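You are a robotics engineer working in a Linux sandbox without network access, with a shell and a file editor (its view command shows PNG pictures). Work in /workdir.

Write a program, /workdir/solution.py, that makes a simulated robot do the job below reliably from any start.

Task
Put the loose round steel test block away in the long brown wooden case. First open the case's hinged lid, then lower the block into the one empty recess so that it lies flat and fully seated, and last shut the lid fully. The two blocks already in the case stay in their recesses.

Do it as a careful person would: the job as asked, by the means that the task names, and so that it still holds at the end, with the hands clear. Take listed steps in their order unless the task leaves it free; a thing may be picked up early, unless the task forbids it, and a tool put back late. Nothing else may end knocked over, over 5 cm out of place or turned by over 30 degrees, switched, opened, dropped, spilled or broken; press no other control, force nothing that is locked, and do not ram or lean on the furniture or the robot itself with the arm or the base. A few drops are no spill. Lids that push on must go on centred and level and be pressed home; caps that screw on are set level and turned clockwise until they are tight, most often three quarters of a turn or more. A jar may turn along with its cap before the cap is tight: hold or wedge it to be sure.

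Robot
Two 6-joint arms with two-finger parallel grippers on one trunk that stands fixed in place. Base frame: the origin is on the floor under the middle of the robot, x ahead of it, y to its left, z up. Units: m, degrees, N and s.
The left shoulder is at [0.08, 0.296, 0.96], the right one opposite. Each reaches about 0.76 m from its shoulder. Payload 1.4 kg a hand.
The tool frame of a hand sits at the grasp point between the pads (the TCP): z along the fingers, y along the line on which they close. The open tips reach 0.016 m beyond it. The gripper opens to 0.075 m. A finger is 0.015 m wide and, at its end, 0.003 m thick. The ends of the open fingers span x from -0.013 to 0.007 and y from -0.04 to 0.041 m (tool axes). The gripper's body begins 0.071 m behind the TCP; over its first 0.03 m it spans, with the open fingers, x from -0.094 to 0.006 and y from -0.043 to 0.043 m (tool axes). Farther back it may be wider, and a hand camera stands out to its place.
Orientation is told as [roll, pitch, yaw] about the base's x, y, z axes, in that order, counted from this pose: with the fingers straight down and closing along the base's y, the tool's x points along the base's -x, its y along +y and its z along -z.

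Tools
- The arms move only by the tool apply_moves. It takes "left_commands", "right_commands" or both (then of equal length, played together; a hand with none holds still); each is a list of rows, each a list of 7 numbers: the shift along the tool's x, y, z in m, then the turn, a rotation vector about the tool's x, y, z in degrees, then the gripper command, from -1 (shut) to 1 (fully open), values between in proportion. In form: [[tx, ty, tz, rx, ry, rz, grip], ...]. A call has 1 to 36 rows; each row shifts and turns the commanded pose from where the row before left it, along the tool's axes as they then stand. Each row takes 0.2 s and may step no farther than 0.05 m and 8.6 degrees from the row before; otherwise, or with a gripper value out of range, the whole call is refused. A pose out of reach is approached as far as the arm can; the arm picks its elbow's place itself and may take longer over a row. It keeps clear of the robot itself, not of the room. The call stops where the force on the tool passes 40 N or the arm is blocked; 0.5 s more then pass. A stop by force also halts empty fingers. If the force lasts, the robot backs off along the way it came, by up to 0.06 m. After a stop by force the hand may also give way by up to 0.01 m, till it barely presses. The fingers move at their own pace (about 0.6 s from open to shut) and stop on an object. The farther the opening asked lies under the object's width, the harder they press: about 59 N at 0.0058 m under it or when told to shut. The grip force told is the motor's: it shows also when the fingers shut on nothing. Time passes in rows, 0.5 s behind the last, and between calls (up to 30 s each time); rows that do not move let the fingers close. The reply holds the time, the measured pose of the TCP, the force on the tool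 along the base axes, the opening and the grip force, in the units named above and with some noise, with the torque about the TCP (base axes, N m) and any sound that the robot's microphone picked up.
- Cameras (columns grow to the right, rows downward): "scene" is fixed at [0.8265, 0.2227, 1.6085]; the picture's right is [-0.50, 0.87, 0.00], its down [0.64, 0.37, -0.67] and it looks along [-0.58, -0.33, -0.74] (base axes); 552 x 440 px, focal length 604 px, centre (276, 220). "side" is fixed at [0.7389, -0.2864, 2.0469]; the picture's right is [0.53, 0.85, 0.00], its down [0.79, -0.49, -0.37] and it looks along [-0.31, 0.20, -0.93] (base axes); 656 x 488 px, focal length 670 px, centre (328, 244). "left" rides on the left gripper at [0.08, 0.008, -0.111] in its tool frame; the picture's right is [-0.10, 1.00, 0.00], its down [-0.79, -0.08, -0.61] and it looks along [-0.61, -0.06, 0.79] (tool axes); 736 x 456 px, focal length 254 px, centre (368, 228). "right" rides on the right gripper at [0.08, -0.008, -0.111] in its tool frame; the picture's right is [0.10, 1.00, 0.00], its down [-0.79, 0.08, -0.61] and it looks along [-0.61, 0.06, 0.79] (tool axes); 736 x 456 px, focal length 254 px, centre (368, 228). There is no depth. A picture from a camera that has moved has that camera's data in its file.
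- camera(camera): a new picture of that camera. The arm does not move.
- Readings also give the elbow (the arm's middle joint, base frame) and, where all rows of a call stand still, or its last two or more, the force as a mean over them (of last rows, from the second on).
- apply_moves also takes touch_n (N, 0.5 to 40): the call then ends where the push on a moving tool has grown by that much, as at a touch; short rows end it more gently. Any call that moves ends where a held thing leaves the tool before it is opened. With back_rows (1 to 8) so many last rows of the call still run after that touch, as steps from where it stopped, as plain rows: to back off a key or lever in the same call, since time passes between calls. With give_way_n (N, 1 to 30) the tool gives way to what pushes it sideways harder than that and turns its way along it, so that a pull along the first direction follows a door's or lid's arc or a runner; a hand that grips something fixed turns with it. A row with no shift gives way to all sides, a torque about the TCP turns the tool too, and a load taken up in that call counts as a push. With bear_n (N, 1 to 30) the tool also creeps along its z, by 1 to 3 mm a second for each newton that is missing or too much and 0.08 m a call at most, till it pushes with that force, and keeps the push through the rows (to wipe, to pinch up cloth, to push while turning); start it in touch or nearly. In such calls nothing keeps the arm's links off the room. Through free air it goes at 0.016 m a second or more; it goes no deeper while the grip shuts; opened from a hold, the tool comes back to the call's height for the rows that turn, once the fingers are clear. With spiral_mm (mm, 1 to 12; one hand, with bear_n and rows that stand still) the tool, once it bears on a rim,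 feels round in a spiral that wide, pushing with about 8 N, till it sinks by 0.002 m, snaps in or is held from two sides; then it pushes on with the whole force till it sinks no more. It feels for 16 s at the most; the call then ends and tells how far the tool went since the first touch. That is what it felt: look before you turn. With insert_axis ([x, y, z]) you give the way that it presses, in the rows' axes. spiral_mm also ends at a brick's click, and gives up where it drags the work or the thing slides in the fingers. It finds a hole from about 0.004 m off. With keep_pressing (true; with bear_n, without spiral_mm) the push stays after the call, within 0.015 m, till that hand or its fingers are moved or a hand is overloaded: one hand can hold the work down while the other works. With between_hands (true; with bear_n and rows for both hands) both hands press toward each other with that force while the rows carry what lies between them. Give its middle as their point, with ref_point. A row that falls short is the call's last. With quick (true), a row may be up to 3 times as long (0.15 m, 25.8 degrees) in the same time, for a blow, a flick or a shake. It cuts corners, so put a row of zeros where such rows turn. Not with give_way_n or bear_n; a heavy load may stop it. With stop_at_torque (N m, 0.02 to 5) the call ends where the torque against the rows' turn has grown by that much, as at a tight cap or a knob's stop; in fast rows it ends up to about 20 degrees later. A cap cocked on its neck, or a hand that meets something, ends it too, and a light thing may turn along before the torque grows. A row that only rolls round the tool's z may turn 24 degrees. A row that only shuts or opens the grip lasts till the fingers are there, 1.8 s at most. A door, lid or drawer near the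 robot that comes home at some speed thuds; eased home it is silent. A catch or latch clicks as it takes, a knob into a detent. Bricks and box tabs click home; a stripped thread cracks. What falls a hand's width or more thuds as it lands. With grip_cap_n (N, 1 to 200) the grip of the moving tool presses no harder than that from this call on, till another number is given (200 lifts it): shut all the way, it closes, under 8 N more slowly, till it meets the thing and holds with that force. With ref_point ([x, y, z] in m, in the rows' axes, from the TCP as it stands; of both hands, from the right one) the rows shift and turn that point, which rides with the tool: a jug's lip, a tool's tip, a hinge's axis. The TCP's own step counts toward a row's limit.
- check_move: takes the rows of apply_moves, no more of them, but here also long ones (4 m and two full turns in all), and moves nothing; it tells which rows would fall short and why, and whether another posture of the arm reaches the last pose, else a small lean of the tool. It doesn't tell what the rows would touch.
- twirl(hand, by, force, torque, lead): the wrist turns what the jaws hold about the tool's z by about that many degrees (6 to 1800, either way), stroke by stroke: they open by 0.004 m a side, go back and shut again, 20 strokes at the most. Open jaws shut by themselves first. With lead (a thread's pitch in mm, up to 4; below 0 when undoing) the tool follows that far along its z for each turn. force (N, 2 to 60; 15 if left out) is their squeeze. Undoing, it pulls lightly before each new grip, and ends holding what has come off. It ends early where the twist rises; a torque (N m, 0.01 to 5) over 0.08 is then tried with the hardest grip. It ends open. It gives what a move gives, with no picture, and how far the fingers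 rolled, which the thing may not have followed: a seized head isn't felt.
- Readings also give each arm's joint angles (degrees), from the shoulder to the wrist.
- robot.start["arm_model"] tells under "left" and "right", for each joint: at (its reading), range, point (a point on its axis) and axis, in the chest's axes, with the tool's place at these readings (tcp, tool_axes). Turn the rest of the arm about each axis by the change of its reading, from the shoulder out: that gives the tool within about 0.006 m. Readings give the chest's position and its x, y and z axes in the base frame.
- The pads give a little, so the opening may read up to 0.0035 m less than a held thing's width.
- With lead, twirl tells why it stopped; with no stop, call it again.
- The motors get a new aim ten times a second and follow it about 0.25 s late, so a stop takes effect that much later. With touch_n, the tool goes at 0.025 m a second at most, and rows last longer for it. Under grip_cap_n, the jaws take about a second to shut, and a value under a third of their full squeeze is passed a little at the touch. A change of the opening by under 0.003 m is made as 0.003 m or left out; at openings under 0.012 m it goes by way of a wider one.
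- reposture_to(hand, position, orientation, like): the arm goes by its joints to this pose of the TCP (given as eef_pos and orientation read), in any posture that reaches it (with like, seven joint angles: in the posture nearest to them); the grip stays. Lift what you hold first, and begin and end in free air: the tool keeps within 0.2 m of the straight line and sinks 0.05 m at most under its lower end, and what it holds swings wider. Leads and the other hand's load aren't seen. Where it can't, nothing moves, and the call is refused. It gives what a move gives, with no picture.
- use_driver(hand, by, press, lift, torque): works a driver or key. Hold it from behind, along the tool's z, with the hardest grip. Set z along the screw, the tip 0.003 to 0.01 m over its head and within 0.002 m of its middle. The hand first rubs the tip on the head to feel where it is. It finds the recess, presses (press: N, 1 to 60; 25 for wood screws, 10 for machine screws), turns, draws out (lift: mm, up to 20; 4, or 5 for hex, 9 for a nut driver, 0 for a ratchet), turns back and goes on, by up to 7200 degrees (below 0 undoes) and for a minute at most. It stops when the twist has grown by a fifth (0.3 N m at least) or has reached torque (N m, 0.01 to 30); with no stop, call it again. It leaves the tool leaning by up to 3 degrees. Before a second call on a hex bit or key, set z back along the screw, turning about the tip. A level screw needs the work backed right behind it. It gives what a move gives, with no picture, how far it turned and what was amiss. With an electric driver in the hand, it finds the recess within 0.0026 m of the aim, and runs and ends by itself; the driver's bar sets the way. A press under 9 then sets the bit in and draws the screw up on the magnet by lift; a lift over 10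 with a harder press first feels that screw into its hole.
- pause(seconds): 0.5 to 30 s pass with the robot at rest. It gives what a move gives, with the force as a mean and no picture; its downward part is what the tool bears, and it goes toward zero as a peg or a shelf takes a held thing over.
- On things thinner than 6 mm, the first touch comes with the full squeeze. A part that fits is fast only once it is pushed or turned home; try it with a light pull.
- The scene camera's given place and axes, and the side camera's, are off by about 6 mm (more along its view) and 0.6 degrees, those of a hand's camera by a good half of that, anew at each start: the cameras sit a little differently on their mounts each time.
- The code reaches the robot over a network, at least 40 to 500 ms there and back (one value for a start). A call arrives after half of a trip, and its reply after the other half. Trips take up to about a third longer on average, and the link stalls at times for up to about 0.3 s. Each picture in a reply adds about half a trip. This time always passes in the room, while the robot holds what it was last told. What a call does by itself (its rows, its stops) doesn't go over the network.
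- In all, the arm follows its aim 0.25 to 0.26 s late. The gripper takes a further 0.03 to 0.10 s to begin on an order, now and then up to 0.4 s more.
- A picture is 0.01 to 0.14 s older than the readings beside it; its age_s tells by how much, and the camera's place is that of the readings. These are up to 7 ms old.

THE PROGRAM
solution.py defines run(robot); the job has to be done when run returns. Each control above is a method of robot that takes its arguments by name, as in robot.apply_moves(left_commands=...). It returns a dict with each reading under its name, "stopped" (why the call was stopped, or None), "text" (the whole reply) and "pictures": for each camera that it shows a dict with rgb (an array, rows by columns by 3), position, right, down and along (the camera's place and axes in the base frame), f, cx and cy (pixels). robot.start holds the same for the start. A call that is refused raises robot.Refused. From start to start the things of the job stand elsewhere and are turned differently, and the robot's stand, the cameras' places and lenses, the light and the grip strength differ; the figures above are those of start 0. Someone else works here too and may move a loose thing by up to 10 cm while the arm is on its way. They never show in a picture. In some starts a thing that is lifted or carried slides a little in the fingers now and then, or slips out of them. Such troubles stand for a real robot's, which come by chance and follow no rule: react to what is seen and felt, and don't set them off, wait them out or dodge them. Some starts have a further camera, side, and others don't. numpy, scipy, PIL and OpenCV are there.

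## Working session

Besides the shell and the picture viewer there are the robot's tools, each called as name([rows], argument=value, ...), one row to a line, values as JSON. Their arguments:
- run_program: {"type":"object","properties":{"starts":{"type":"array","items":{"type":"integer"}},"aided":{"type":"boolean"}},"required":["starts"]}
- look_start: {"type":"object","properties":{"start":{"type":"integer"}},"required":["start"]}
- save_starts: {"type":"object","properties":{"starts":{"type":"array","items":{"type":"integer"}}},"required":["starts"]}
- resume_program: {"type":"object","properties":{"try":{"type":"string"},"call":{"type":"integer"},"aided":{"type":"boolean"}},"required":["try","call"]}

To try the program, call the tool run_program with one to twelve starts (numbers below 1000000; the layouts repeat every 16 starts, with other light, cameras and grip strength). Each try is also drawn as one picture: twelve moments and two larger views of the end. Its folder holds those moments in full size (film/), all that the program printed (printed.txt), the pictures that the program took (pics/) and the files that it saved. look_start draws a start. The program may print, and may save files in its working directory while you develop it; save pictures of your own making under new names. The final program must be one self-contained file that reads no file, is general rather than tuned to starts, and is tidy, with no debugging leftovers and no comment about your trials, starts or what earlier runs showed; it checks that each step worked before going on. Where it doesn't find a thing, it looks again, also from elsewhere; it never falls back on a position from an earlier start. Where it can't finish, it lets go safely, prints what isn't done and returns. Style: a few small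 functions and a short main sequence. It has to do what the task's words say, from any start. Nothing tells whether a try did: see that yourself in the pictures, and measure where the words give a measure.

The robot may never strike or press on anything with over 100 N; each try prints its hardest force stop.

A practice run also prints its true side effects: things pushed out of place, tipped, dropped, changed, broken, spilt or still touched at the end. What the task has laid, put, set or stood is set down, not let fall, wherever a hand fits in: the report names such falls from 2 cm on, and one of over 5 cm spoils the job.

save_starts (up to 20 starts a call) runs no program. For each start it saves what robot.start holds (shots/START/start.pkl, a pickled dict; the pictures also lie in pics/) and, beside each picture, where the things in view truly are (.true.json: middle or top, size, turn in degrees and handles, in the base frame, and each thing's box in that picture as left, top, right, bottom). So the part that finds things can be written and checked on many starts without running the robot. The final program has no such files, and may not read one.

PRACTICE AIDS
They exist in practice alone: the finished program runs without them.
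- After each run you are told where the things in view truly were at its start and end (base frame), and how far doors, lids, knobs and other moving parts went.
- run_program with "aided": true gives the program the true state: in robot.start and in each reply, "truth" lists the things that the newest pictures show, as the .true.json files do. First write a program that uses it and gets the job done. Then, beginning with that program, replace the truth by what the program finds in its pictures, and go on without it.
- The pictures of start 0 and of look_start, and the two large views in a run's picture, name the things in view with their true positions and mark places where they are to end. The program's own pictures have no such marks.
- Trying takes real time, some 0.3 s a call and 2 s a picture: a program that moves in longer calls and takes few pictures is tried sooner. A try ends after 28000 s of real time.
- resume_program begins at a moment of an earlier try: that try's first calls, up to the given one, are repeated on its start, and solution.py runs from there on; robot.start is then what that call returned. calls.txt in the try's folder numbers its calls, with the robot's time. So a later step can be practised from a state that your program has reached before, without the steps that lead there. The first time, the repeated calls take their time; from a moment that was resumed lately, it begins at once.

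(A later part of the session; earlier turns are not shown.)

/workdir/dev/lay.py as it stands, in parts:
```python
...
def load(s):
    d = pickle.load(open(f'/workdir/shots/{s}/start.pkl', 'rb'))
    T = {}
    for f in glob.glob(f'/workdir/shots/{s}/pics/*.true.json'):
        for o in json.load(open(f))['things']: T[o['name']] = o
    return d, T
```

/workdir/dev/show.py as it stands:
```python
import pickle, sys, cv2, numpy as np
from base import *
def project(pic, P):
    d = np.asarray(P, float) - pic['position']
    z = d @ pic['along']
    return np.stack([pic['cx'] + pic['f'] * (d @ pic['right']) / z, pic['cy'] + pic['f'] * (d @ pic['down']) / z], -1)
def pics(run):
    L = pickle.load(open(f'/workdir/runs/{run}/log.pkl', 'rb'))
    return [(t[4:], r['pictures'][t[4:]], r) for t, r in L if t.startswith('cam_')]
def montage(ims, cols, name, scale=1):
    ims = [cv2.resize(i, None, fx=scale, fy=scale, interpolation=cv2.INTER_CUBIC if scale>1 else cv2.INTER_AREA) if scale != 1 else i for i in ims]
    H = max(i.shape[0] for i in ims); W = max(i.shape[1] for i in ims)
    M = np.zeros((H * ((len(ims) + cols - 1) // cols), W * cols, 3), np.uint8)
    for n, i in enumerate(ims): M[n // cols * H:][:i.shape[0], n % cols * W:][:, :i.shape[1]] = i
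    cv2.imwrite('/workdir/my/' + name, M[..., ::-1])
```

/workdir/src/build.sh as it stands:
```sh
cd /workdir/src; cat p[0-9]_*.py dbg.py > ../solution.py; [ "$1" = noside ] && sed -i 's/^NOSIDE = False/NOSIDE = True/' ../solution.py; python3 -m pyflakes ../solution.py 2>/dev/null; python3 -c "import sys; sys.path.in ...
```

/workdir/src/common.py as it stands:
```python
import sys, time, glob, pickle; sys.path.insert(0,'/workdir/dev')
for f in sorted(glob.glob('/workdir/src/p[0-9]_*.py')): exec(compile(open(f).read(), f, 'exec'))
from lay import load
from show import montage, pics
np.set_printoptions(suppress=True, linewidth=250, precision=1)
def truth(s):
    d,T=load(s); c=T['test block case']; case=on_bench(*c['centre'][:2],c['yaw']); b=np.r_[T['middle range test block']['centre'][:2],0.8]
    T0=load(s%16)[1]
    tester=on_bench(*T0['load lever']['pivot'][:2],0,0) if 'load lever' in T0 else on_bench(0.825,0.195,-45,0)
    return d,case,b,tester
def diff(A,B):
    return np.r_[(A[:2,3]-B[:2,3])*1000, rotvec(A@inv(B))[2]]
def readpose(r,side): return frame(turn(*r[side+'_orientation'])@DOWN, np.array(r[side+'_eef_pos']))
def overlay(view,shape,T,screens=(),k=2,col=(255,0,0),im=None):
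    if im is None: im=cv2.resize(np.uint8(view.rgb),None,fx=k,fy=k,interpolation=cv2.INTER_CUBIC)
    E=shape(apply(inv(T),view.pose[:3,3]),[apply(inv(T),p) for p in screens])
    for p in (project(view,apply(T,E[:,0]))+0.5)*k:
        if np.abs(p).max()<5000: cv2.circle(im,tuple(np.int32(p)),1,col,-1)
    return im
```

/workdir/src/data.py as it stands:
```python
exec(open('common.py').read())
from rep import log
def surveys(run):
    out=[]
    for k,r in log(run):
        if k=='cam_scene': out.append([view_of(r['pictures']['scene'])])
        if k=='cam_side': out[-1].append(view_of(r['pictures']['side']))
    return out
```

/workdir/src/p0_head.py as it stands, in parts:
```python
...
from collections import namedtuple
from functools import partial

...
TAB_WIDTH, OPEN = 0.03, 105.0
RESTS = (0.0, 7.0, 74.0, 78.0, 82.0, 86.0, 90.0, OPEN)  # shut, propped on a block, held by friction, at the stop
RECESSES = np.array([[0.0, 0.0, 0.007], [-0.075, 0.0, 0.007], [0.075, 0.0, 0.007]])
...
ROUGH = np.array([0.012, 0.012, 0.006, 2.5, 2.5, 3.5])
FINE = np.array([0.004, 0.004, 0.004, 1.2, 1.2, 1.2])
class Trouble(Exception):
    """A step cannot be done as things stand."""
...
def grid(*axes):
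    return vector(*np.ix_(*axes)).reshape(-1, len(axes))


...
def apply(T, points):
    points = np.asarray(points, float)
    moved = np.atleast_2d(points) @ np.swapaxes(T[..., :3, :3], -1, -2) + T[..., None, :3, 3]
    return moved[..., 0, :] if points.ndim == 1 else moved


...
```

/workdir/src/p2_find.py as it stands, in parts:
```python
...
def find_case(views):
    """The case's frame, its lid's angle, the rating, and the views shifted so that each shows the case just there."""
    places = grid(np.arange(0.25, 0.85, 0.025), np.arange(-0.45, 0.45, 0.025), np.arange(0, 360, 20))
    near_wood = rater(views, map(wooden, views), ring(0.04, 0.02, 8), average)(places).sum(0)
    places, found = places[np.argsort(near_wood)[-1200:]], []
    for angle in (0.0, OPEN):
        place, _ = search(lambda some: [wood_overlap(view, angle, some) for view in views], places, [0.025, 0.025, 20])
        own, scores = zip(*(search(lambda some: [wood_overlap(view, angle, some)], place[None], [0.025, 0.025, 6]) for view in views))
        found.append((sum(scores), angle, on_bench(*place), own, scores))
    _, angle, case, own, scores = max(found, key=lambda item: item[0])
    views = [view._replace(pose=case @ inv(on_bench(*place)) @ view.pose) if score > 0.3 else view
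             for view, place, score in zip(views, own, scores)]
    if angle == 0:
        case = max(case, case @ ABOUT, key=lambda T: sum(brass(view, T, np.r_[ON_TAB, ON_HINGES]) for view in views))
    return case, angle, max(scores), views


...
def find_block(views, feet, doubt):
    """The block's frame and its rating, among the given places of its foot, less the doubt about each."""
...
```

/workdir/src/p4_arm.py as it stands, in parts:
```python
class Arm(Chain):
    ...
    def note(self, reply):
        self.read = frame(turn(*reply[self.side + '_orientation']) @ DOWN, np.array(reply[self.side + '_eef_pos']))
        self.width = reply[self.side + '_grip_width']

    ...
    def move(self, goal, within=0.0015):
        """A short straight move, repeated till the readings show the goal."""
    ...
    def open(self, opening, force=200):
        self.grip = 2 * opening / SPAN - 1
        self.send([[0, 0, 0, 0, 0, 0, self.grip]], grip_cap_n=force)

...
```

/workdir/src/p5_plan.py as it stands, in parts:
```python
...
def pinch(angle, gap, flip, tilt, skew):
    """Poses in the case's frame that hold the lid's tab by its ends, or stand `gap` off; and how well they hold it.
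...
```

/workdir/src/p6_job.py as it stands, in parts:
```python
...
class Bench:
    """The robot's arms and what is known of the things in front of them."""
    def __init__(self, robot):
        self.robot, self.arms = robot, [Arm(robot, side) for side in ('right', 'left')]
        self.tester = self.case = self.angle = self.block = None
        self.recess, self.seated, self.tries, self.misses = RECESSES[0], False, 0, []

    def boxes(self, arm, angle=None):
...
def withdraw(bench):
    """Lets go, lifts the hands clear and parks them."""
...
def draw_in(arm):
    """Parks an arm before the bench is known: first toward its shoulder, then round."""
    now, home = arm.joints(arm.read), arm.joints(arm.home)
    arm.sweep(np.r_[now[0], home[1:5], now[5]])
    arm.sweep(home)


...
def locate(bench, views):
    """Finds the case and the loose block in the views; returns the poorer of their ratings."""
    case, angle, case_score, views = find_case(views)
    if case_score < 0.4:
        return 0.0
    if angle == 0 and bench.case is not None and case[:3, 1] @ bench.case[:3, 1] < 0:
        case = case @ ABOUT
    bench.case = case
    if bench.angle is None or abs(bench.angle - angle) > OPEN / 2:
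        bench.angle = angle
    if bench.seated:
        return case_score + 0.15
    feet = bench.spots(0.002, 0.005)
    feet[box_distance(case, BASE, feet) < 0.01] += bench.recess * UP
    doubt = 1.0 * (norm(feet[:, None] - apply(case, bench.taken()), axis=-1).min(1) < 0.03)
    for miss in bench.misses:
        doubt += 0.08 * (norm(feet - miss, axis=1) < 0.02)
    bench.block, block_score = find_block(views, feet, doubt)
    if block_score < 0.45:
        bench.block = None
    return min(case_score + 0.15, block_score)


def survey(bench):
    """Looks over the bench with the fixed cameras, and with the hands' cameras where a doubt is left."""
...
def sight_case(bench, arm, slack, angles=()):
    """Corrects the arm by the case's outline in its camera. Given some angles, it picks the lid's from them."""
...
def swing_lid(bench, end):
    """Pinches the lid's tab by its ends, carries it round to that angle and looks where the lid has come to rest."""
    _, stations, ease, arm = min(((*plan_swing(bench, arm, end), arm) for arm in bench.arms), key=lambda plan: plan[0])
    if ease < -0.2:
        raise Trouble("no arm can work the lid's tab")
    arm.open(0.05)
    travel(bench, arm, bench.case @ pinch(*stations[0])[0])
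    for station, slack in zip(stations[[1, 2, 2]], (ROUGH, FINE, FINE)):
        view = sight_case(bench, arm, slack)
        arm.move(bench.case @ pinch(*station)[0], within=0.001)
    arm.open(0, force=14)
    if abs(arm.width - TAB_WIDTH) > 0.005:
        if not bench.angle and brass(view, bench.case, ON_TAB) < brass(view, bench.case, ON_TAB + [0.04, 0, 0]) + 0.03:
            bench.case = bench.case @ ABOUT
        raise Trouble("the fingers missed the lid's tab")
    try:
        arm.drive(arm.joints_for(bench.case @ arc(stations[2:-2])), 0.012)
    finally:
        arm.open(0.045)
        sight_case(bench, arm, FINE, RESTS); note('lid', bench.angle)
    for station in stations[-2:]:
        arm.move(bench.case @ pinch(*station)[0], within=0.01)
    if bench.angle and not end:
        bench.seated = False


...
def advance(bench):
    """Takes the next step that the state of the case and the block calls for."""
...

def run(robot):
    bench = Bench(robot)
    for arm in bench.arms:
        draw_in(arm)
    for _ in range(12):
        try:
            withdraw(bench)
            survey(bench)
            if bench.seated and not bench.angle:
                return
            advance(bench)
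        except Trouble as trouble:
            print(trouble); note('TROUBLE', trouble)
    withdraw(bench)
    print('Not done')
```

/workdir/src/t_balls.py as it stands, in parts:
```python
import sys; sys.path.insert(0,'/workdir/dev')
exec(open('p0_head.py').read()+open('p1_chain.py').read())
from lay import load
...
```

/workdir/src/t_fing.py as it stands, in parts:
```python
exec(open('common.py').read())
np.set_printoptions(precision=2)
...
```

View /workdir/my/rep.png

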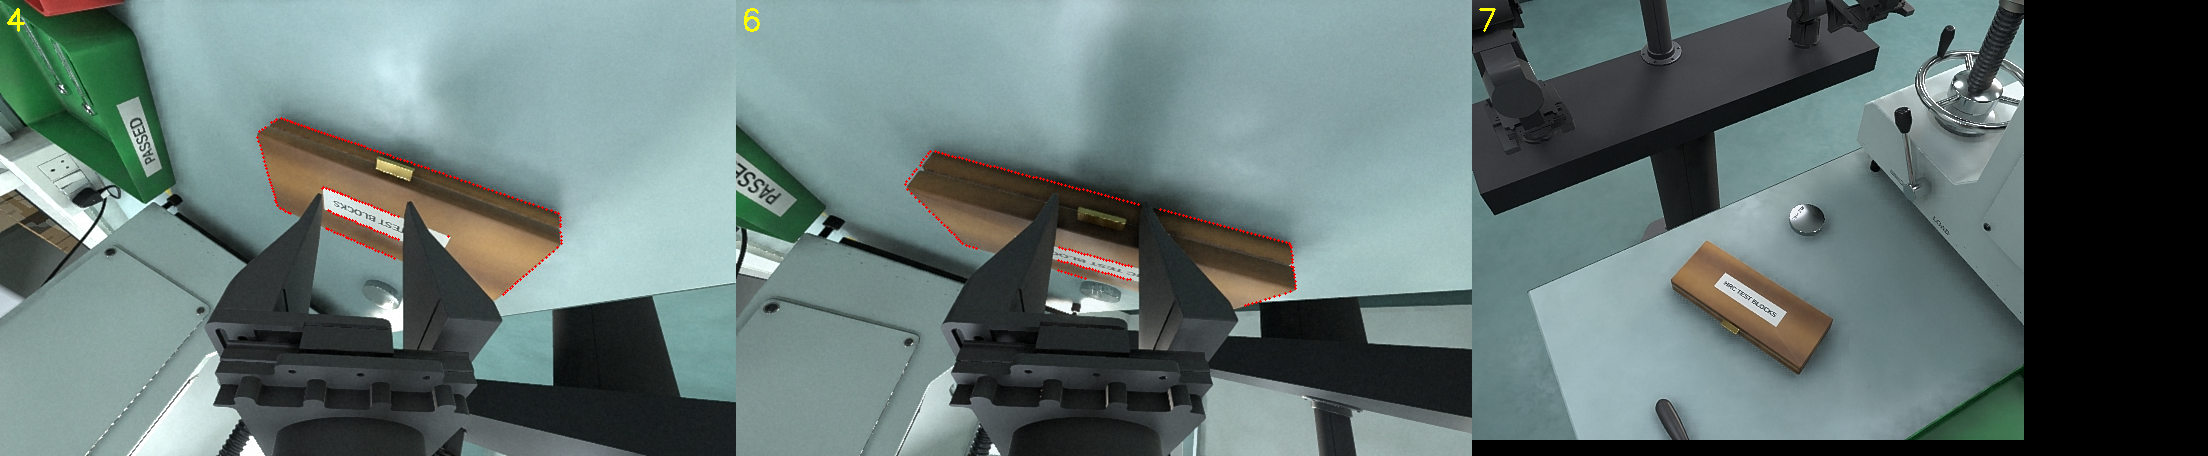

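```bash
cd /workdir/src; cat > t_rec.py <<'E'
exec(open('data.py').read())
np.set_printoptions(precision=2)
half=int(sys.argv[1])
runs=[p.split('/')[-1] for p in sorted(glob.glob('/workdir/runs/0[12][0189]_start*'))][half::2]
for run in runs:
    try: S=surveys(run)
    except Exception as e: continue
    for V in S[1:3]:
        row=[]; t=time.time()
        for vs in (V,V[:1]):
            case,angle,score,views=find_case(vs)
            if not angle: break
            row.append(np.array([find_block(views,apply(case,r+grid(*[np.linspace(-.006,.006,7)]*2,[0])),0)[1] for r in RECESSES]))
        if row: print(run,len(V),*row,round(time.time()-t,1)); break
E
export OMP_NUM_THREADS=1 OPENBLAS_NUM_THREADS=1; time (python3 t_rec.py 0 > o1.txt & python3 t_rec.py 1 >o2.txt; wait); cat o1.txt o2.txt
```

```text
018_start0 2 [0.27 0.94 0.99] [0.29 0.98 0.96] 1.1
018_start13 2 [0.2 1.  1. ] [0.18 1.   1.  ] 1.1
018_start2 2 [0.28 0.99 0.99] [0.28 0.89 0.92] 1.1
018_start4 2 [0.23 0.99 0.99] [0.18 1.   1.  ] 1.1
018_start7 2 [0.2 1.  1. ] [0.22 1.   1.  ] 1.0
019_start0 2 [0.28 0.94 1.  ] [0.28 0.96 0.96] 1.0
019_start13 2 [0.19 1.   1.  ] [0.2  0.99 1.  ] 1.1
019_start2 2 [0.24 0.98 0.99] [0.26 0.95 0.92] 1.1
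019_start5 2 [0.19 0.99 1.  ] [0.2  1.   0.99] 1.0
020_start1 2 [0.16 0.99 1.  ] [0.17 1.   1.  ] 1.0
020_start11 2 [0.23 1.   0.99] [0.19 1.   1.  ] 1.0
020_start15 2 [0.28 0.99 0.98] [0.3  1.   0.88] 1.1
020_start6 2 [0.22 0.99 0.97] [0.22 0.95 1.  ] 1.0
020_start9 2 [0.2  1.   0.99] [0.21 1.   0.99] 1.0
021_start15 2 [0.28 0.99 0.99] [0.29 0.95 0.87] 1.0
021_start21 2 [0.22 0.96 0.96] [0.23 0.42 0.62] 1.0
021_start29 2 [0.27 0.98 0.98] [0.27 0.68 0.76] 1.1
018_start10 2 [0.21 0.95 0.98] [0.23 0.77 0.73] 1.1
018_start14 2 [0.18 1.   0.99] [0.19 1.   0.96] 1.1
018_start3 2 [0.17 1.   1.  ] [0.17 1.   1.  ] 1.0
018_start5 2 [0.2 1.  1. ] [0.21 1.   1.  ] 1.1
018_start9 2 [0.2 1.  1. ] [0.22 1.   1.  ] 1.1
019_start14 2 [0.2 1.  1. ] [0.2  1.   0.99] 1.1
019_start3 2 [0.17 1.   1.  ] [0.16 1.   0.99] 1.0
019_start7 2 [0.18 1.   1.  ] [0.21 1.   1.  ] 1.0
020_start10 2 [0.22 0.73 0.7 ] [0.24 0.72 0.7 ] 1.0
020_start12 2 [0.18 1.   1.  ] [0.2  0.97 1.  ] 1.0
020_start4 2 [0.24 0.98 0.99] [0.17 0.99 1.  ] 1.0
020_start8 2 [0.3  0.98 0.98] [0.31 0.89 0.86] 1.0
021_start10 2 [0.22 0.96 0.95] [0.22 0.76 0.8 ] 1.0
021_start18 2 [0.23 0.97 0.99] [0.24 0.98 0.93] 1.0
021_start26 2 [0.28 0.96 0.81] [0.16 0.84 0.81] 1.1
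021_start6 2 [0.22 0.99 0.97] [0.21 0.91 1.  ] 1.1
real	0m19.889s
user	0m37.061s
sys	0m1.148s
```

```bash
cd /workdir/src; python3 - <<'E'
exec(open('common.py').read())
print([s for s in range(56) if 'side' not in load(s)[0]['pictures']])
f=open('p2_find.py').read()
f=f.replace("    for angle in (0.0, OPEN):\n","    for angle in (0.0, 82.0, OPEN):\n")
f+='''

def find_recess(views, case):
    """The recess that looks least like holding a block."""
    nearby = grid(*[np.linspace(-0.006, 0.006, 7)] * 2, [0])
    return min(RECESSES, key=lambda recess: find_block(views, apply(case, recess + nearby), 0)[1])
'''
open('p2_find.py','w').write(f)
j=open('p6_job.py').read()
j=j.replace('''        self.recess, self.seated, self.tries, self.misses = RECESSES[0], False, 0, []
''','''        self.recess, self.seen_inside = RECESSES[0], False
        self.seated, self.tries, self.misses = False, 0, []
''')
j=j.replace('''        bench.angle = angle
    if bench.seated:
        return case_score + 0.15
''','''        bench.angle = angle
    if angle == OPEN and not bench.seen_inside:
        bench.recess, bench.seen_inside = find_recess(views, case), True
    if bench.seated:
        return case_score + 0.15
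''')
j=j.replace('''    for station, slack in zip(stations[[1, 2, 2]], (ROUGH, FINE, FINE)):
        view = sight_case(bench, arm, slack)
        arm.move(bench.case @ pinch(*station)[0], within=0.001)
''','''    sight_case(bench, arm, ROUGH, RESTS)
    if abs(bench.angle - stations[0, 0]) > 2:
        raise Trouble('the lid does not stand as expected')
    arm.move(bench.case @ pinch(*stations[1])[0], within=0.001)
    for _ in range(2):
        view = sight_case(bench, arm, FINE)
        arm.move(bench.case @ pinch(*stations[2])[0], within=0.001)
''')
i=j.index('def run(robot):')
j=j[:i]+'''def run(robot):
    bench = Bench(robot)
    for arm in bench.arms:
        draw_in(arm)
    for _ in range(18):
        try:
            withdraw(bench)
            survey(bench)
            if bench.seated and not bench.angle:
                return
            advance(bench)
        except (Trouble, robot.Refused) as trouble:
            print('Trying again:', trouble); note('TROUBLE', trouble)
    with suppress(Trouble, robot.Refused):
        withdraw(bench)
    print('Not done:', 'the lid is not shut' if bench.seated else 'the block is not seated in its recess, with the lid shut on it')
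'''
open('p6_job.py','w').write(j)
h=open('p0_head.py').read()
h=h.replace("from functools import partial","from contextlib import suppress\nfrom functools import partial")
open('p0_head.py','w').write(h)
E
sh build.sh
```

```text
[]
```

run_program(starts=[29,97,100,101,106,110])

```text
start 29: the program ran to its end; ended at 333 s after 138 calls; force stops 0; side effects: none; picture: runs/022_start29/film.png
truly, at the start (base frame, m): block case lid middle [0.524, -0.083, 0.828], turned to -0.0 degrees (shut 0.0, open 105.0); middle range test block middle [0.431, 0.053, 0.806], turned 9.0 degrees; block case top [0.524, -0.082, 0.807], turned -6.0 degrees; load lever middle [0.466, 0.261, 0.942], turned to -0.0 degrees (shut 0.0, open 60.0); test block case middle [0.524, -0.082, 0.808], turned -6.0 degrees; handwheel middle [0.425, 0.4, 1.009], turned to -0.0 degrees (shut -1350.0, open 1560.0); anvil middle [0.428, 0.4, 1.129], slid to -0.0 (shut -0.03, open 0.035)
truly, at the end (base frame, m): block case lid middle [0.524, -0.082, 0.828], turned to -0.0 degrees (shut 0.0, open 105.0); middle range test block middle [0.522, -0.082, 0.813], turned 136.0 degrees; block case top [0.524, -0.082, 0.807], turned -6.0 degrees; handwheel middle [0.425, 0.4, 1.009], turned to -0.0 degrees (shut -1350.0, open 1560.0); load lever middle [0.466, 0.261, 0.942], turned to -0.0 degrees (shut 0.0, open 60.0); test block case middle [0.524, -0.082, 0.808], turned -6.0 degrees
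truly, parts that move: block case lid turns from 0 (shut) to 105 (open) degrees: -0 at the start, -0 to 105 on the way, -0 at the end; load lever turns from 0 (shut) to 60 (open) degrees: -0 at the start, -0 to -0 on the way, -0 at the end; handwheel turns from -1350 (shut) to 1560 (open) degrees: -0 at the start, -0 to -0 on the way, -0 at the end; anvil slides from -30 (shut) to 35 (open) mm: -0 at the start, -0 to -0 on the way, -0 at the end; diamond indenter slides from 0 (shut) to 5 (open) mm: -0 at the start, -0 to -0 on the way, -0 at the end
t 332.2

start 97: the program ran to its end; ended at 271 s after 108 calls; force stops 0; side effects: none; picture: runs/022_start97/film.png
truly, at the start (base frame, m): block case lid middle [0.569, -0.037, 0.828], turned to -0.0 degrees (shut 0.0, open 105.0); middle range test block middle [0.352, 0.025, 0.806], turned 111.0 degrees; block case top [0.569, -0.037, 0.807], turned -79.0 degrees; load lever middle [0.466, 0.261, 0.942], turned to -0.0 degrees (shut 0.0, open 60.0); handwheel middle [0.424, 0.4, 1.009], turned to -0.0 degrees (shut -1350.0, open 1560.0); anvil middle [0.428, 0.4, 1.129], slid to -0.0 (shut -0.03, open 0.035); test block case middle [0.569, -0.037, 0.808], turned -79.0 degrees; hardness tester power switch middle [0.328, 0.343, 1.371], turned to 10.0 degrees (shut -10.0, open 10.0)
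truly, at the end (base frame, m): block case lid middle [0.568, -0.038, 0.828], turned to -0.0 degrees (shut 0.0, open 105.0); middle range test block middle [0.569, -0.037, 0.813], turned 36.0 degrees; block case top [0.569, -0.037, 0.807], turned -79.0 degrees; handwheel middle [0.424, 0.4, 1.009], turned to -0.0 degrees (shut -1350.0, open 1560.0); load lever middle [0.466, 0.261, 0.942], turned to -0.0 degrees (shut 0.0, open 60.0); anvil middle [0.428, 0.4, 1.129], slid to -0.0 (shut -0.03, open 0.035); hardness tester power switch middle [0.328, 0.343, 1.371], turned to 10.0 degrees (shut -10.0, open 10.0)
truly, parts that move: block case lid turns from 0 (shut) to 105 (open) degrees: -0 at the start, -0 to 105 on the way, -0 at the end; load lever turns from 0 (shut) to 60 (open) degrees: -0 at the start, -0 to -0 on the way, -0 at the end; handwheel turns from -1350 (shut) to 1560 (open) degrees: -0 at the start, -0 to -0 on the way, -0 at the end; anvil slides from -30 (shut) to 35 (open) mm: -0 at the start, -0 to -0 on the way, -0 at the end; hardness tester power switch turns from -10 (shut) to 10 (open) degrees: 10 at the start, 10 to 10 on the way, 10 at the end
Trying again: the block does not show as expected
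Trying again: stopped in row 21 (right hand): the held thing left the tool; the commanded pose is now the measured one
Trying again: the lid does not stand as expected
t 270.6

start 100: the program ran to its end; ended at 193 s after 78 calls; force stops 0; side effects: none; picture: runs/022_start100/film.png
truly, at the start (base frame, m): block case lid middle [0.582, 0.173, 0.828], turned to -0.0 degrees (shut 0.0, open 105.0); middle range test block middle [0.358, 0.079, 0.806], turned 68.0 degrees; block case top [0.582, 0.173, 0.807], turned -70.0 degrees; load lever middle [0.466, 0.311, 0.942], turned to -0.0 degrees (shut 0.0, open 60.0); handwheel middle [0.424, 0.45, 1.009], turned to -0.0 degrees (shut -1350.0, open 1560.0); anvil middle [0.428, 0.45, 1.129], slid to -0.0 (shut -0.03, open 0.035); magnifying glass middle [0.67, -0.169, 0.809], turned 5.0 degrees; test block case middle [0.582, 0.173, 0.808], turned -70.0 degrees
truly, at the end (base frame, m): block case lid middle [0.582, 0.173, 0.828], turned to -0.0 degrees (shut 0.0, open 105.0); block case top [0.582, 0.173, 0.807], turned -70.0 degrees; load lever middle [0.466, 0.311, 0.942], turned to -0.0 degrees (shut 0.0, open 60.0); handwheel middle [0.424, 0.45, 1.009], turned to -0.0 degrees (shut -1350.0, open 1560.0); anvil middle [0.428, 0.45, 1.129], slid to -0.0 (shut -0.03, open 0.035)
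truly, parts that move: block case lid turns from 0 (shut) to 105 (open) degrees: -0 at the start, -0 to 105 on the way, -0 at the end; load lever turns from 0 (shut) to 60 (open) degrees: -0 at the start, -0 to -0 on the way, -0 at the end; handwheel turns from -1350 (shut) to 1560 (open) degrees: -0 at the start, -0 to -0 on the way, -0 at the end; anvil slides from -30 (shut) to 35 (open) mm: -0 at the start, -0 to -0 on the way, -0 at the end; spare wall switch turns from 0 (shut) to 10 (open) degrees: -0 at the start, -0 to -0 on the way, -0 at the end
t 191.8

start 101: the program ran to its end; ended at 287 s after 113 calls; force stops 0; side effects: none; picture: runs/022_start101/film.png
truly, at the start (base frame, m): block case lid middle [0.631, 0.015, 0.828], turned to -0.0 degrees (shut 0.0, open 105.0); middle range test block middle [0.441, -0.043, 0.806], turned 119.0 degrees; block case top [0.631, 0.015, 0.807], turned -143.0 degrees; load lever middle [0.516, 0.211, 0.942], turned to -0.0 degrees (shut 0.0, open 60.0); handwheel middle [0.475, 0.35, 1.009], turned to -0.0 degrees (shut -1350.0, open 1560.0); anvil middle [0.478, 0.35, 1.129], slid to -0.0 (shut -0.03, open 0.035); test block case middle [0.631, 0.015, 0.808], turned -143.0 degrees
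truly, at the end (base frame, m): block case lid middle [0.664, -0.013, 0.828], turned to -0.0 degrees (shut 0.0, open 105.0); block case top [0.664, -0.014, 0.807], turned -143.0 degrees; handwheel middle [0.475, 0.35, 1.009], turned to -0.0 degrees (shut -1350.0, open 1560.0); anvil middle [0.478, 0.35, 1.129], slid to -0.0 (shut -0.03, open 0.035); load lever middle [0.516, 0.211, 0.942], turned to -0.0 degrees (shut 0.0, open 60.0)
truly, parts that move: block case lid turns from 0 (shut) to 105 (open) degrees: -0 at the start, -0 to 105 on the way, -0 at the end; load lever turns from 0 (shut) to 60 (open) degrees: -0 at the start, -0 to -0 on the way, -0 at the end; handwheel turns from -1350 (shut) to 1560 (open) degrees: -0 at the start, -0 to -0 on the way, -0 at the end; anvil slides from -30 (shut) to 35 (open) mm: -0 at the start, -0 to -0 on the way, -0 at the end
Trying again: the case does not show as expected
Trying again: the lid does not stand as expected
Trying again: stopped in row 29 (left hand): the held thing left the tool; the commanded pose is now the measured one
t 286.8

start 106: the program ran to its end; ended at 322 s after 127 calls; force stops 0; side effects: none; picture: runs/022_start106/film.png
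truly, at the start (base frame, m): block case lid middle [0.553, -0.11, 0.828], turned to -0.0 degrees (shut 0.0, open 105.0); middle range test block middle [0.454, 0.065, 0.806], turned -63.0 degrees; block case top [0.553, -0.11, 0.807], turned 25.0 degrees; handwheel middle [0.475, 0.35, 1.009], turned to -0.0 degrees (shut -1350.0, open 1560.0); anvil middle [0.478, 0.35, 1.129], slid to -0.0 (shut -0.03, open 0.035); load lever middle [0.516, 0.211, 0.942], turned to -0.0 degrees (shut 0.0, open 60.0); test block case middle [0.553, -0.11, 0.808], turned 25.0 degrees
truly, at the end (base frame, m): block case lid middle [0.556, -0.108, 0.828], turned to -0.0 degrees (shut 0.0, open 105.0); middle range test block middle [0.555, -0.108, 0.813], turned 16.0 degrees; block case top [0.556, -0.108, 0.807], turned 24.0 degrees; handwheel middle [0.475, 0.35, 1.009], turned to -0.0 degrees (shut -1350.0, open 1560.0); anvil middle [0.478, 0.35, 1.129], slid to -0.0 (shut -0.03, open 0.035); load lever middle [0.516, 0.211, 0.942], turned to -0.0 degrees (shut 0.0, open 60.0); low range test block middle [0.487, -0.139, 0.813], turned 24.0 degrees; test block case middle [0.556, -0.108, 0.808], turned 24.0 degrees
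truly, parts that move: block case lid turns from 0 (shut) to 105 (open) degrees: -0 at the start, -0 to 105 on the way, -0 at the end; handwheel turns from -1350 (shut) to 1560 (open) degrees: -0 at the start, -0 to -0 on the way, -0 at the end; anvil slides from -30 (shut) to 35 (open) mm: -0 at the start, -0 to -0 on the way, -0 at the end; load lever turns from 0 (shut) to 60 (open) degrees: -0 at the start, -0 to -0 on the way, -0 at the end
Trying again: stopped in row 10 (right hand): the held thing left the tool; the commanded pose is now the measured one
Trying again: the case does not show as expected
Trying again: the lid does not stand as expected
Trying again: the fingers missed the lid's tab
Trying again: the lid does not stand as expected
t 321.8

start 110: the program ran to its end; ended at 198 s after 81 calls; force stops 0; side effects: none; picture: runs/022_start110/film.png
truly, at the start (base frame, m): block case lid middle [0.507, -0.049, 0.828], turned to -0.0 degrees (shut 0.0, open 105.0); middle range test block middle [0.442, 0.158, 0.806], turned -87.0 degrees; block case top [0.507, -0.049, 0.807], turned 177.0 degrees; load lever middle [0.516, 0.311, 0.942], turned to -0.0 degrees (shut 0.0, open 60.0); test block case middle [0.507, -0.049, 0.808], turned 177.0 degrees; handwheel middle [0.475, 0.45, 1.009], turned to -0.0 degrees (shut -1350.0, open 1560.0); anvil middle [0.478, 0.45, 1.129], slid to -0.0 (shut -0.03, open 0.035)
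truly, at the end (base frame, m): block case lid middle [0.508, -0.049, 0.828], turned to -0.0 degrees (shut 0.0, open 105.0); block case top [0.507, -0.049, 0.807], turned 177.0 degrees; load lever middle [0.516, 0.311, 0.942], turned to -0.0 degrees (shut 0.0, open 60.0); test block case middle [0.507, -0.049, 0.808], turned 177.0 degrees
truly, parts that move: block case lid turns from 0 (shut) to 105 (open) degrees: -0 at the start, -0 to 105 on the way, -0 at the end; load lever turns from 0 (shut) to 60 (open) degrees: -0 at the start, -0 to -0 on the way, -0 at the end; handwheel turns from -1350 (shut) to 1560 (open) degrees: -0 at the start, -0 to -0 on the way, -0 at the end; anvil slides from -30 (shut) to 35 (open) mm: -0 at the start, -0 to -0 on the way, -0 at the end
t 197.0
```

```bash
cd /workdir/src; python3 brief.py 022; python3 rep.py 022_start101 | grep -v "^brass" | head -120
```

```text
29(13): l0.54t45 relay | blk0.27 | blk0.65 | l0.62t45 relay | #19 False [-1.3 -5.9] nb 1 0 | #22 False [-1.4 -5.7] nb 0 2 | #26 True [-2.8 -1.] nb 1 1 | ~
97(1): r0.91t45 | blk0.18 | #10b0.11 | #10 T:the block does not show as | #14 T:LEFT | #17 False [-22. -46.4 8.3] nb 1 2 | #21 True [-0.8 1.1] nb 0 1 | #24 T:the lid does not stand as 
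100(4): l0.91t45 | blk0.17 | #14 True [1.7 0.7] nb 1 1 | ~
101(5): l0.91t45 | #7c0.54 | #7 T:the case does not show as  | #10 T:the lid does not stand as  | blk0.21 | l0.47t50 | #23 True [-0.3 0.2] nb 2 1 | ~ | #29 T:LEFT
106(10): r0.91t45 | #7 T:LEFT | blk0.62 | #15c0.46 | #15 T:the case does not show as  | #18c0.53 | #18b0.75 | #18 True [-1.4 -1.1] nb 2 2 | #21 T:the lid does not stand as  | #26 T:the fingers missed the lid | #29 T:the lid does not stand as  | ~
110(14): l0.92t40 | blk0.27 | #14 True [1.9 0.9] nb 1 0
find_tester [527.2 244.8  -0.5] 0.59
find_case [ 620.8   22.3 -142.7] 0.0 0.95
find_block [429.5 -37.3   0. ] 0.98
plan_carry left 0.91 [620.8  22.3 807. ] tilt 45
plan_swing right 7050.41 -0.92
plan_swing left 1.98 0.51
  grip 0.05 0.1
plan_route left [0.8 0.8 1.2]
 fit#4 case 0.92 n201 a0.0 [ 11.2 -13.8   9.8] [-1.3 -3.7  0.4]
  move 3 err [ 0.1 -0.3 -0.8] [-0.2  0.1 -0.1] F [4.8, -3.4, 0.4]
 fit#5 case 0.83 n201 a0.0 [ 1.3 -0.6  0.8] [-0.1 -0.1 -0.1]
  move 4 err [0.3 0.6 2.1] [-0.1 -0.1  0.2] F [1.0, 0.0, 4.2]
 fit#6 case 0.81 n221 a0.0 [ 0.2 -1.5 -1.8] [-0.   0.   0.1]
  move 4 err [-0.7 -0.8  2.3] [-0.3  0.  -0. ] F [0.6, 1.8, 9.1]
  grip 0.0297 14.6
   !! 59.5 stopped in row 6 (left hand): the held thing left the tool; the commanded pose is now the measured one ['stopped in row 6 (left hand): the held thing left the tool; the commanded pose is now the measured one']
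  grip 0.0444 0.1
 fit#7 case 0.54 n407 a7.0 [ 1.  -1.2  4.6] [-0.4  0.4  0.2]
TROUBLE the case does not show as expected
  move 0 err [0. 0. 0.] [ 0. -0. -0.] F [0.4, -0.4, 0.2]
plan_route left [1.1 0.9 0.9]
find_case [ 653.5   -7.3 -143.3] 82.0 0.89
find_block [427.5 -39.3   0. ] 0.96
plan_swing right 6.08 0.77
plan_swing left 4.09 0.76
  grip 0.0497 0.1
plan_route left [1.1 0.9 1.5]
 fit#10 case 0.77 n449 a86.0 [  4.5 -10.2  13. ] [-2.8 -4.5  2.1]
TROUBLE the lid does not stand as expected
  move 0 err [0. 0. 0.] [ 0. -0.  0.] F [-10.0, 2.6, 1.5]
plan_route left [1.5 0.9 0.9]
find_case [ 653.5   -7.3 -143.3] 82.0 0.89
find_block [431.6 -35.3   0. ] 0.96
plan_swing right 6.28 0.73
plan_swing left 4.59 0.75
  grip 0.0497 0.1
plan_route left [0.9 0.9 1.4]
 fit#13 case 0.68 n461 a86.0 [  3.3 -12.3  15. ] [-3.  -4.5  1.4]
  move 4 err [ 1.  -0.9  1.7] [-0.4 -0.5 -0. ] F [-4.0, 1.6, -1.6]
 fit#14 case 0.92 n598 a86.0 [-1.   0.6  6.3] [-0.3  0.4 -0.5]
  move 2 err [-0.4  0.9  0.1] [0.  0.1 0. ] F [-7.8, 4.3, 0.1]
 fit#15 case 0.89 n600 a86.0 [ 0.5 -1.4 -1.7] [ 0.1 -0.1  0.3]
  move 1 err [0.5 0.2 0.7] [-0.  -0.1  0.2] F [-7.2, 4.9, -0.6]
  grip 0.0297 15.2
  grip 0.0448 0.1
 fit#16 case 0.92 n663 a105.0 [ 1.3 -2.7  1.9] [1.1 1.1 0. ]
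lid 105.0
  move 3 err [-0.1 -1.8  4.1] [-0.8 -0.6 -0.2] F [-1.1, -0.1, 0.2]
  move 1 err [ 2.   0.6 -2.6] [0.7 0.6 0.4] F [8.1, -4.3, -0.5]
  move 0 err [0. 0. 0.] [0. 0. 0.] F [8.1, -4.3, -0.5]
plan_route left [0.9 0.9 0.9]
find_case [ 653.3   -7.5 -143.3] 105.0 0.92
find_block [647.3  -9.5   0. ] 0.21
find_block [715.1  38.5   0. ] 1.0
find_block [592.  -50.7   0. ] 0.99
find_block [427.6 -35.3   0. ] 0.98
plan_carry left 0.47 [653.3  -7.5 807. ] tilt 50
  grip 0.0749 0.1
plan_route left [0.5 0.5 2.3]
 fit#19 block 0.99 n96 aNone [ 13.1 -24.5  14. ] [-2.9 -2.3 -0.5]
  move 1 err [ 0.6 -0.6 -0.2] [0.1 0.1 0.3] F [-3.4, 3.3, 1.9]
 fit#20 block 0.97 n96 aNone [-0.6  1.   1. ] [-0.1 -0.2  0. ]
  move 1 err [ 0.2 -0.5  1.4] [-0.1 -0.2  0.1] F [-0.4, -1.0, 2.1]
  grip 0.0626 53.1
  move 2 err [-0.6  0.8 -1.5] [0.  0.1 0.2] F [1.5, -3.2, -4.5]
plan_route left [1.4 0.8 0.8]
 fit#21 case 0.68 n392 a105.0 [1.2 4.5 1.6] [ 1.4 -1.1  2.1]
  move 4 err [-2.1 -0.4 -3.8] [0.1 0.3 0.2] F [-9.4, 6.2, -4.1]
 fit#22 case 0.70 n255 a105.0 [-1.1 -2.3  1.6] [ 0.   0.1 -0.5]
  move 3 err [ 0.6  0.2 -0.1] [-0.  -0.  -0.2] F [16.2, -7.8, -3.9]
  grip 0.0724 0.1
  move 2 err [ -2.3   1.1 -14.5] [0.4 1.3 0.3] F [-8.3, 4.3, -0.3]
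 fit#23 case 0.66 n437 a105.0 [ 0.  -0.5 -2.4] [-0.1 -0.2  0.6]
 fit#23 block 0.84 n96 aNone [-0.7  0.7  0.6] [-1.2  0.3  0. ]
seated True [-0.3  0.2  0. ]
nb 2 1
  move 0 err [ 0.   0.  -8.4] [ 0. -0. -0.] F [-8.3, 4.3, -0.3]
plan_route left [0.6 0.6 0.9]
find_case [ 653.3   -7.5 -143.3] 105.0 0.81
plan_swing right 7034.27 -0.48
plan_swing left 1.76 0.83
  grip 0.0504 0.0
plan_route left [0.5 0.5 1. ]
 fit#26 case 0.83 n546 a105.0 [  7.1 -11.2  21. ] [-1.6 -2.9  1. ]
  move 3 err [-0.2 -0.6 -0.7] [-0.1 -0.  -0.1] F [3.8, -2.9, -1.3]
 fit#27 case 0.92 n673 a105.0 [-1.6 -4.2  3.4] [-0.2 -0.  -0.3]
  move 4 err [-0.4 -1.  -3.6] [-0.2  0.  -0. ] F [4.5, -2.5, 0.4]
 fit#28 case 0.84 n701 a105.0 [ 1.1 -0.  -2. ] [-0.   0.   0.7]
  move 4 err [ 0.5  1.5 -0.5] [-0.  -0.1  0.2] F [0.1, -1.1, -1.7]
  grip 0.0297 14.4
   !! 270.1 stopped in row 29 (left hand): the held thing left the tool; the commanded pose is now the measured one ['heard: thud', 'stopped in row 29 (left hand): the held thing left the tool; the commanded pose is now the measured one']
  grip 0.0451 0.0
 fit#29 case 0.85 n248 a0.0 [  3.5  -0.6 -10.7] [ 0.4 -1.1  0.2]
lid 0.0
TROUBLE stopped in row 29 (left hand): the held thing left the tool; the commanded pose is now the measured one
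  move 2 err [-2.6  1.6 -6.2] [ 0.3  0.4 -0. ] F [-10.7, 5.0, -0.5]
plan_route left [0.8 0.8 0.9]
find_case [ 653.1   -6.9 -142.7] 0.0 0.95
```

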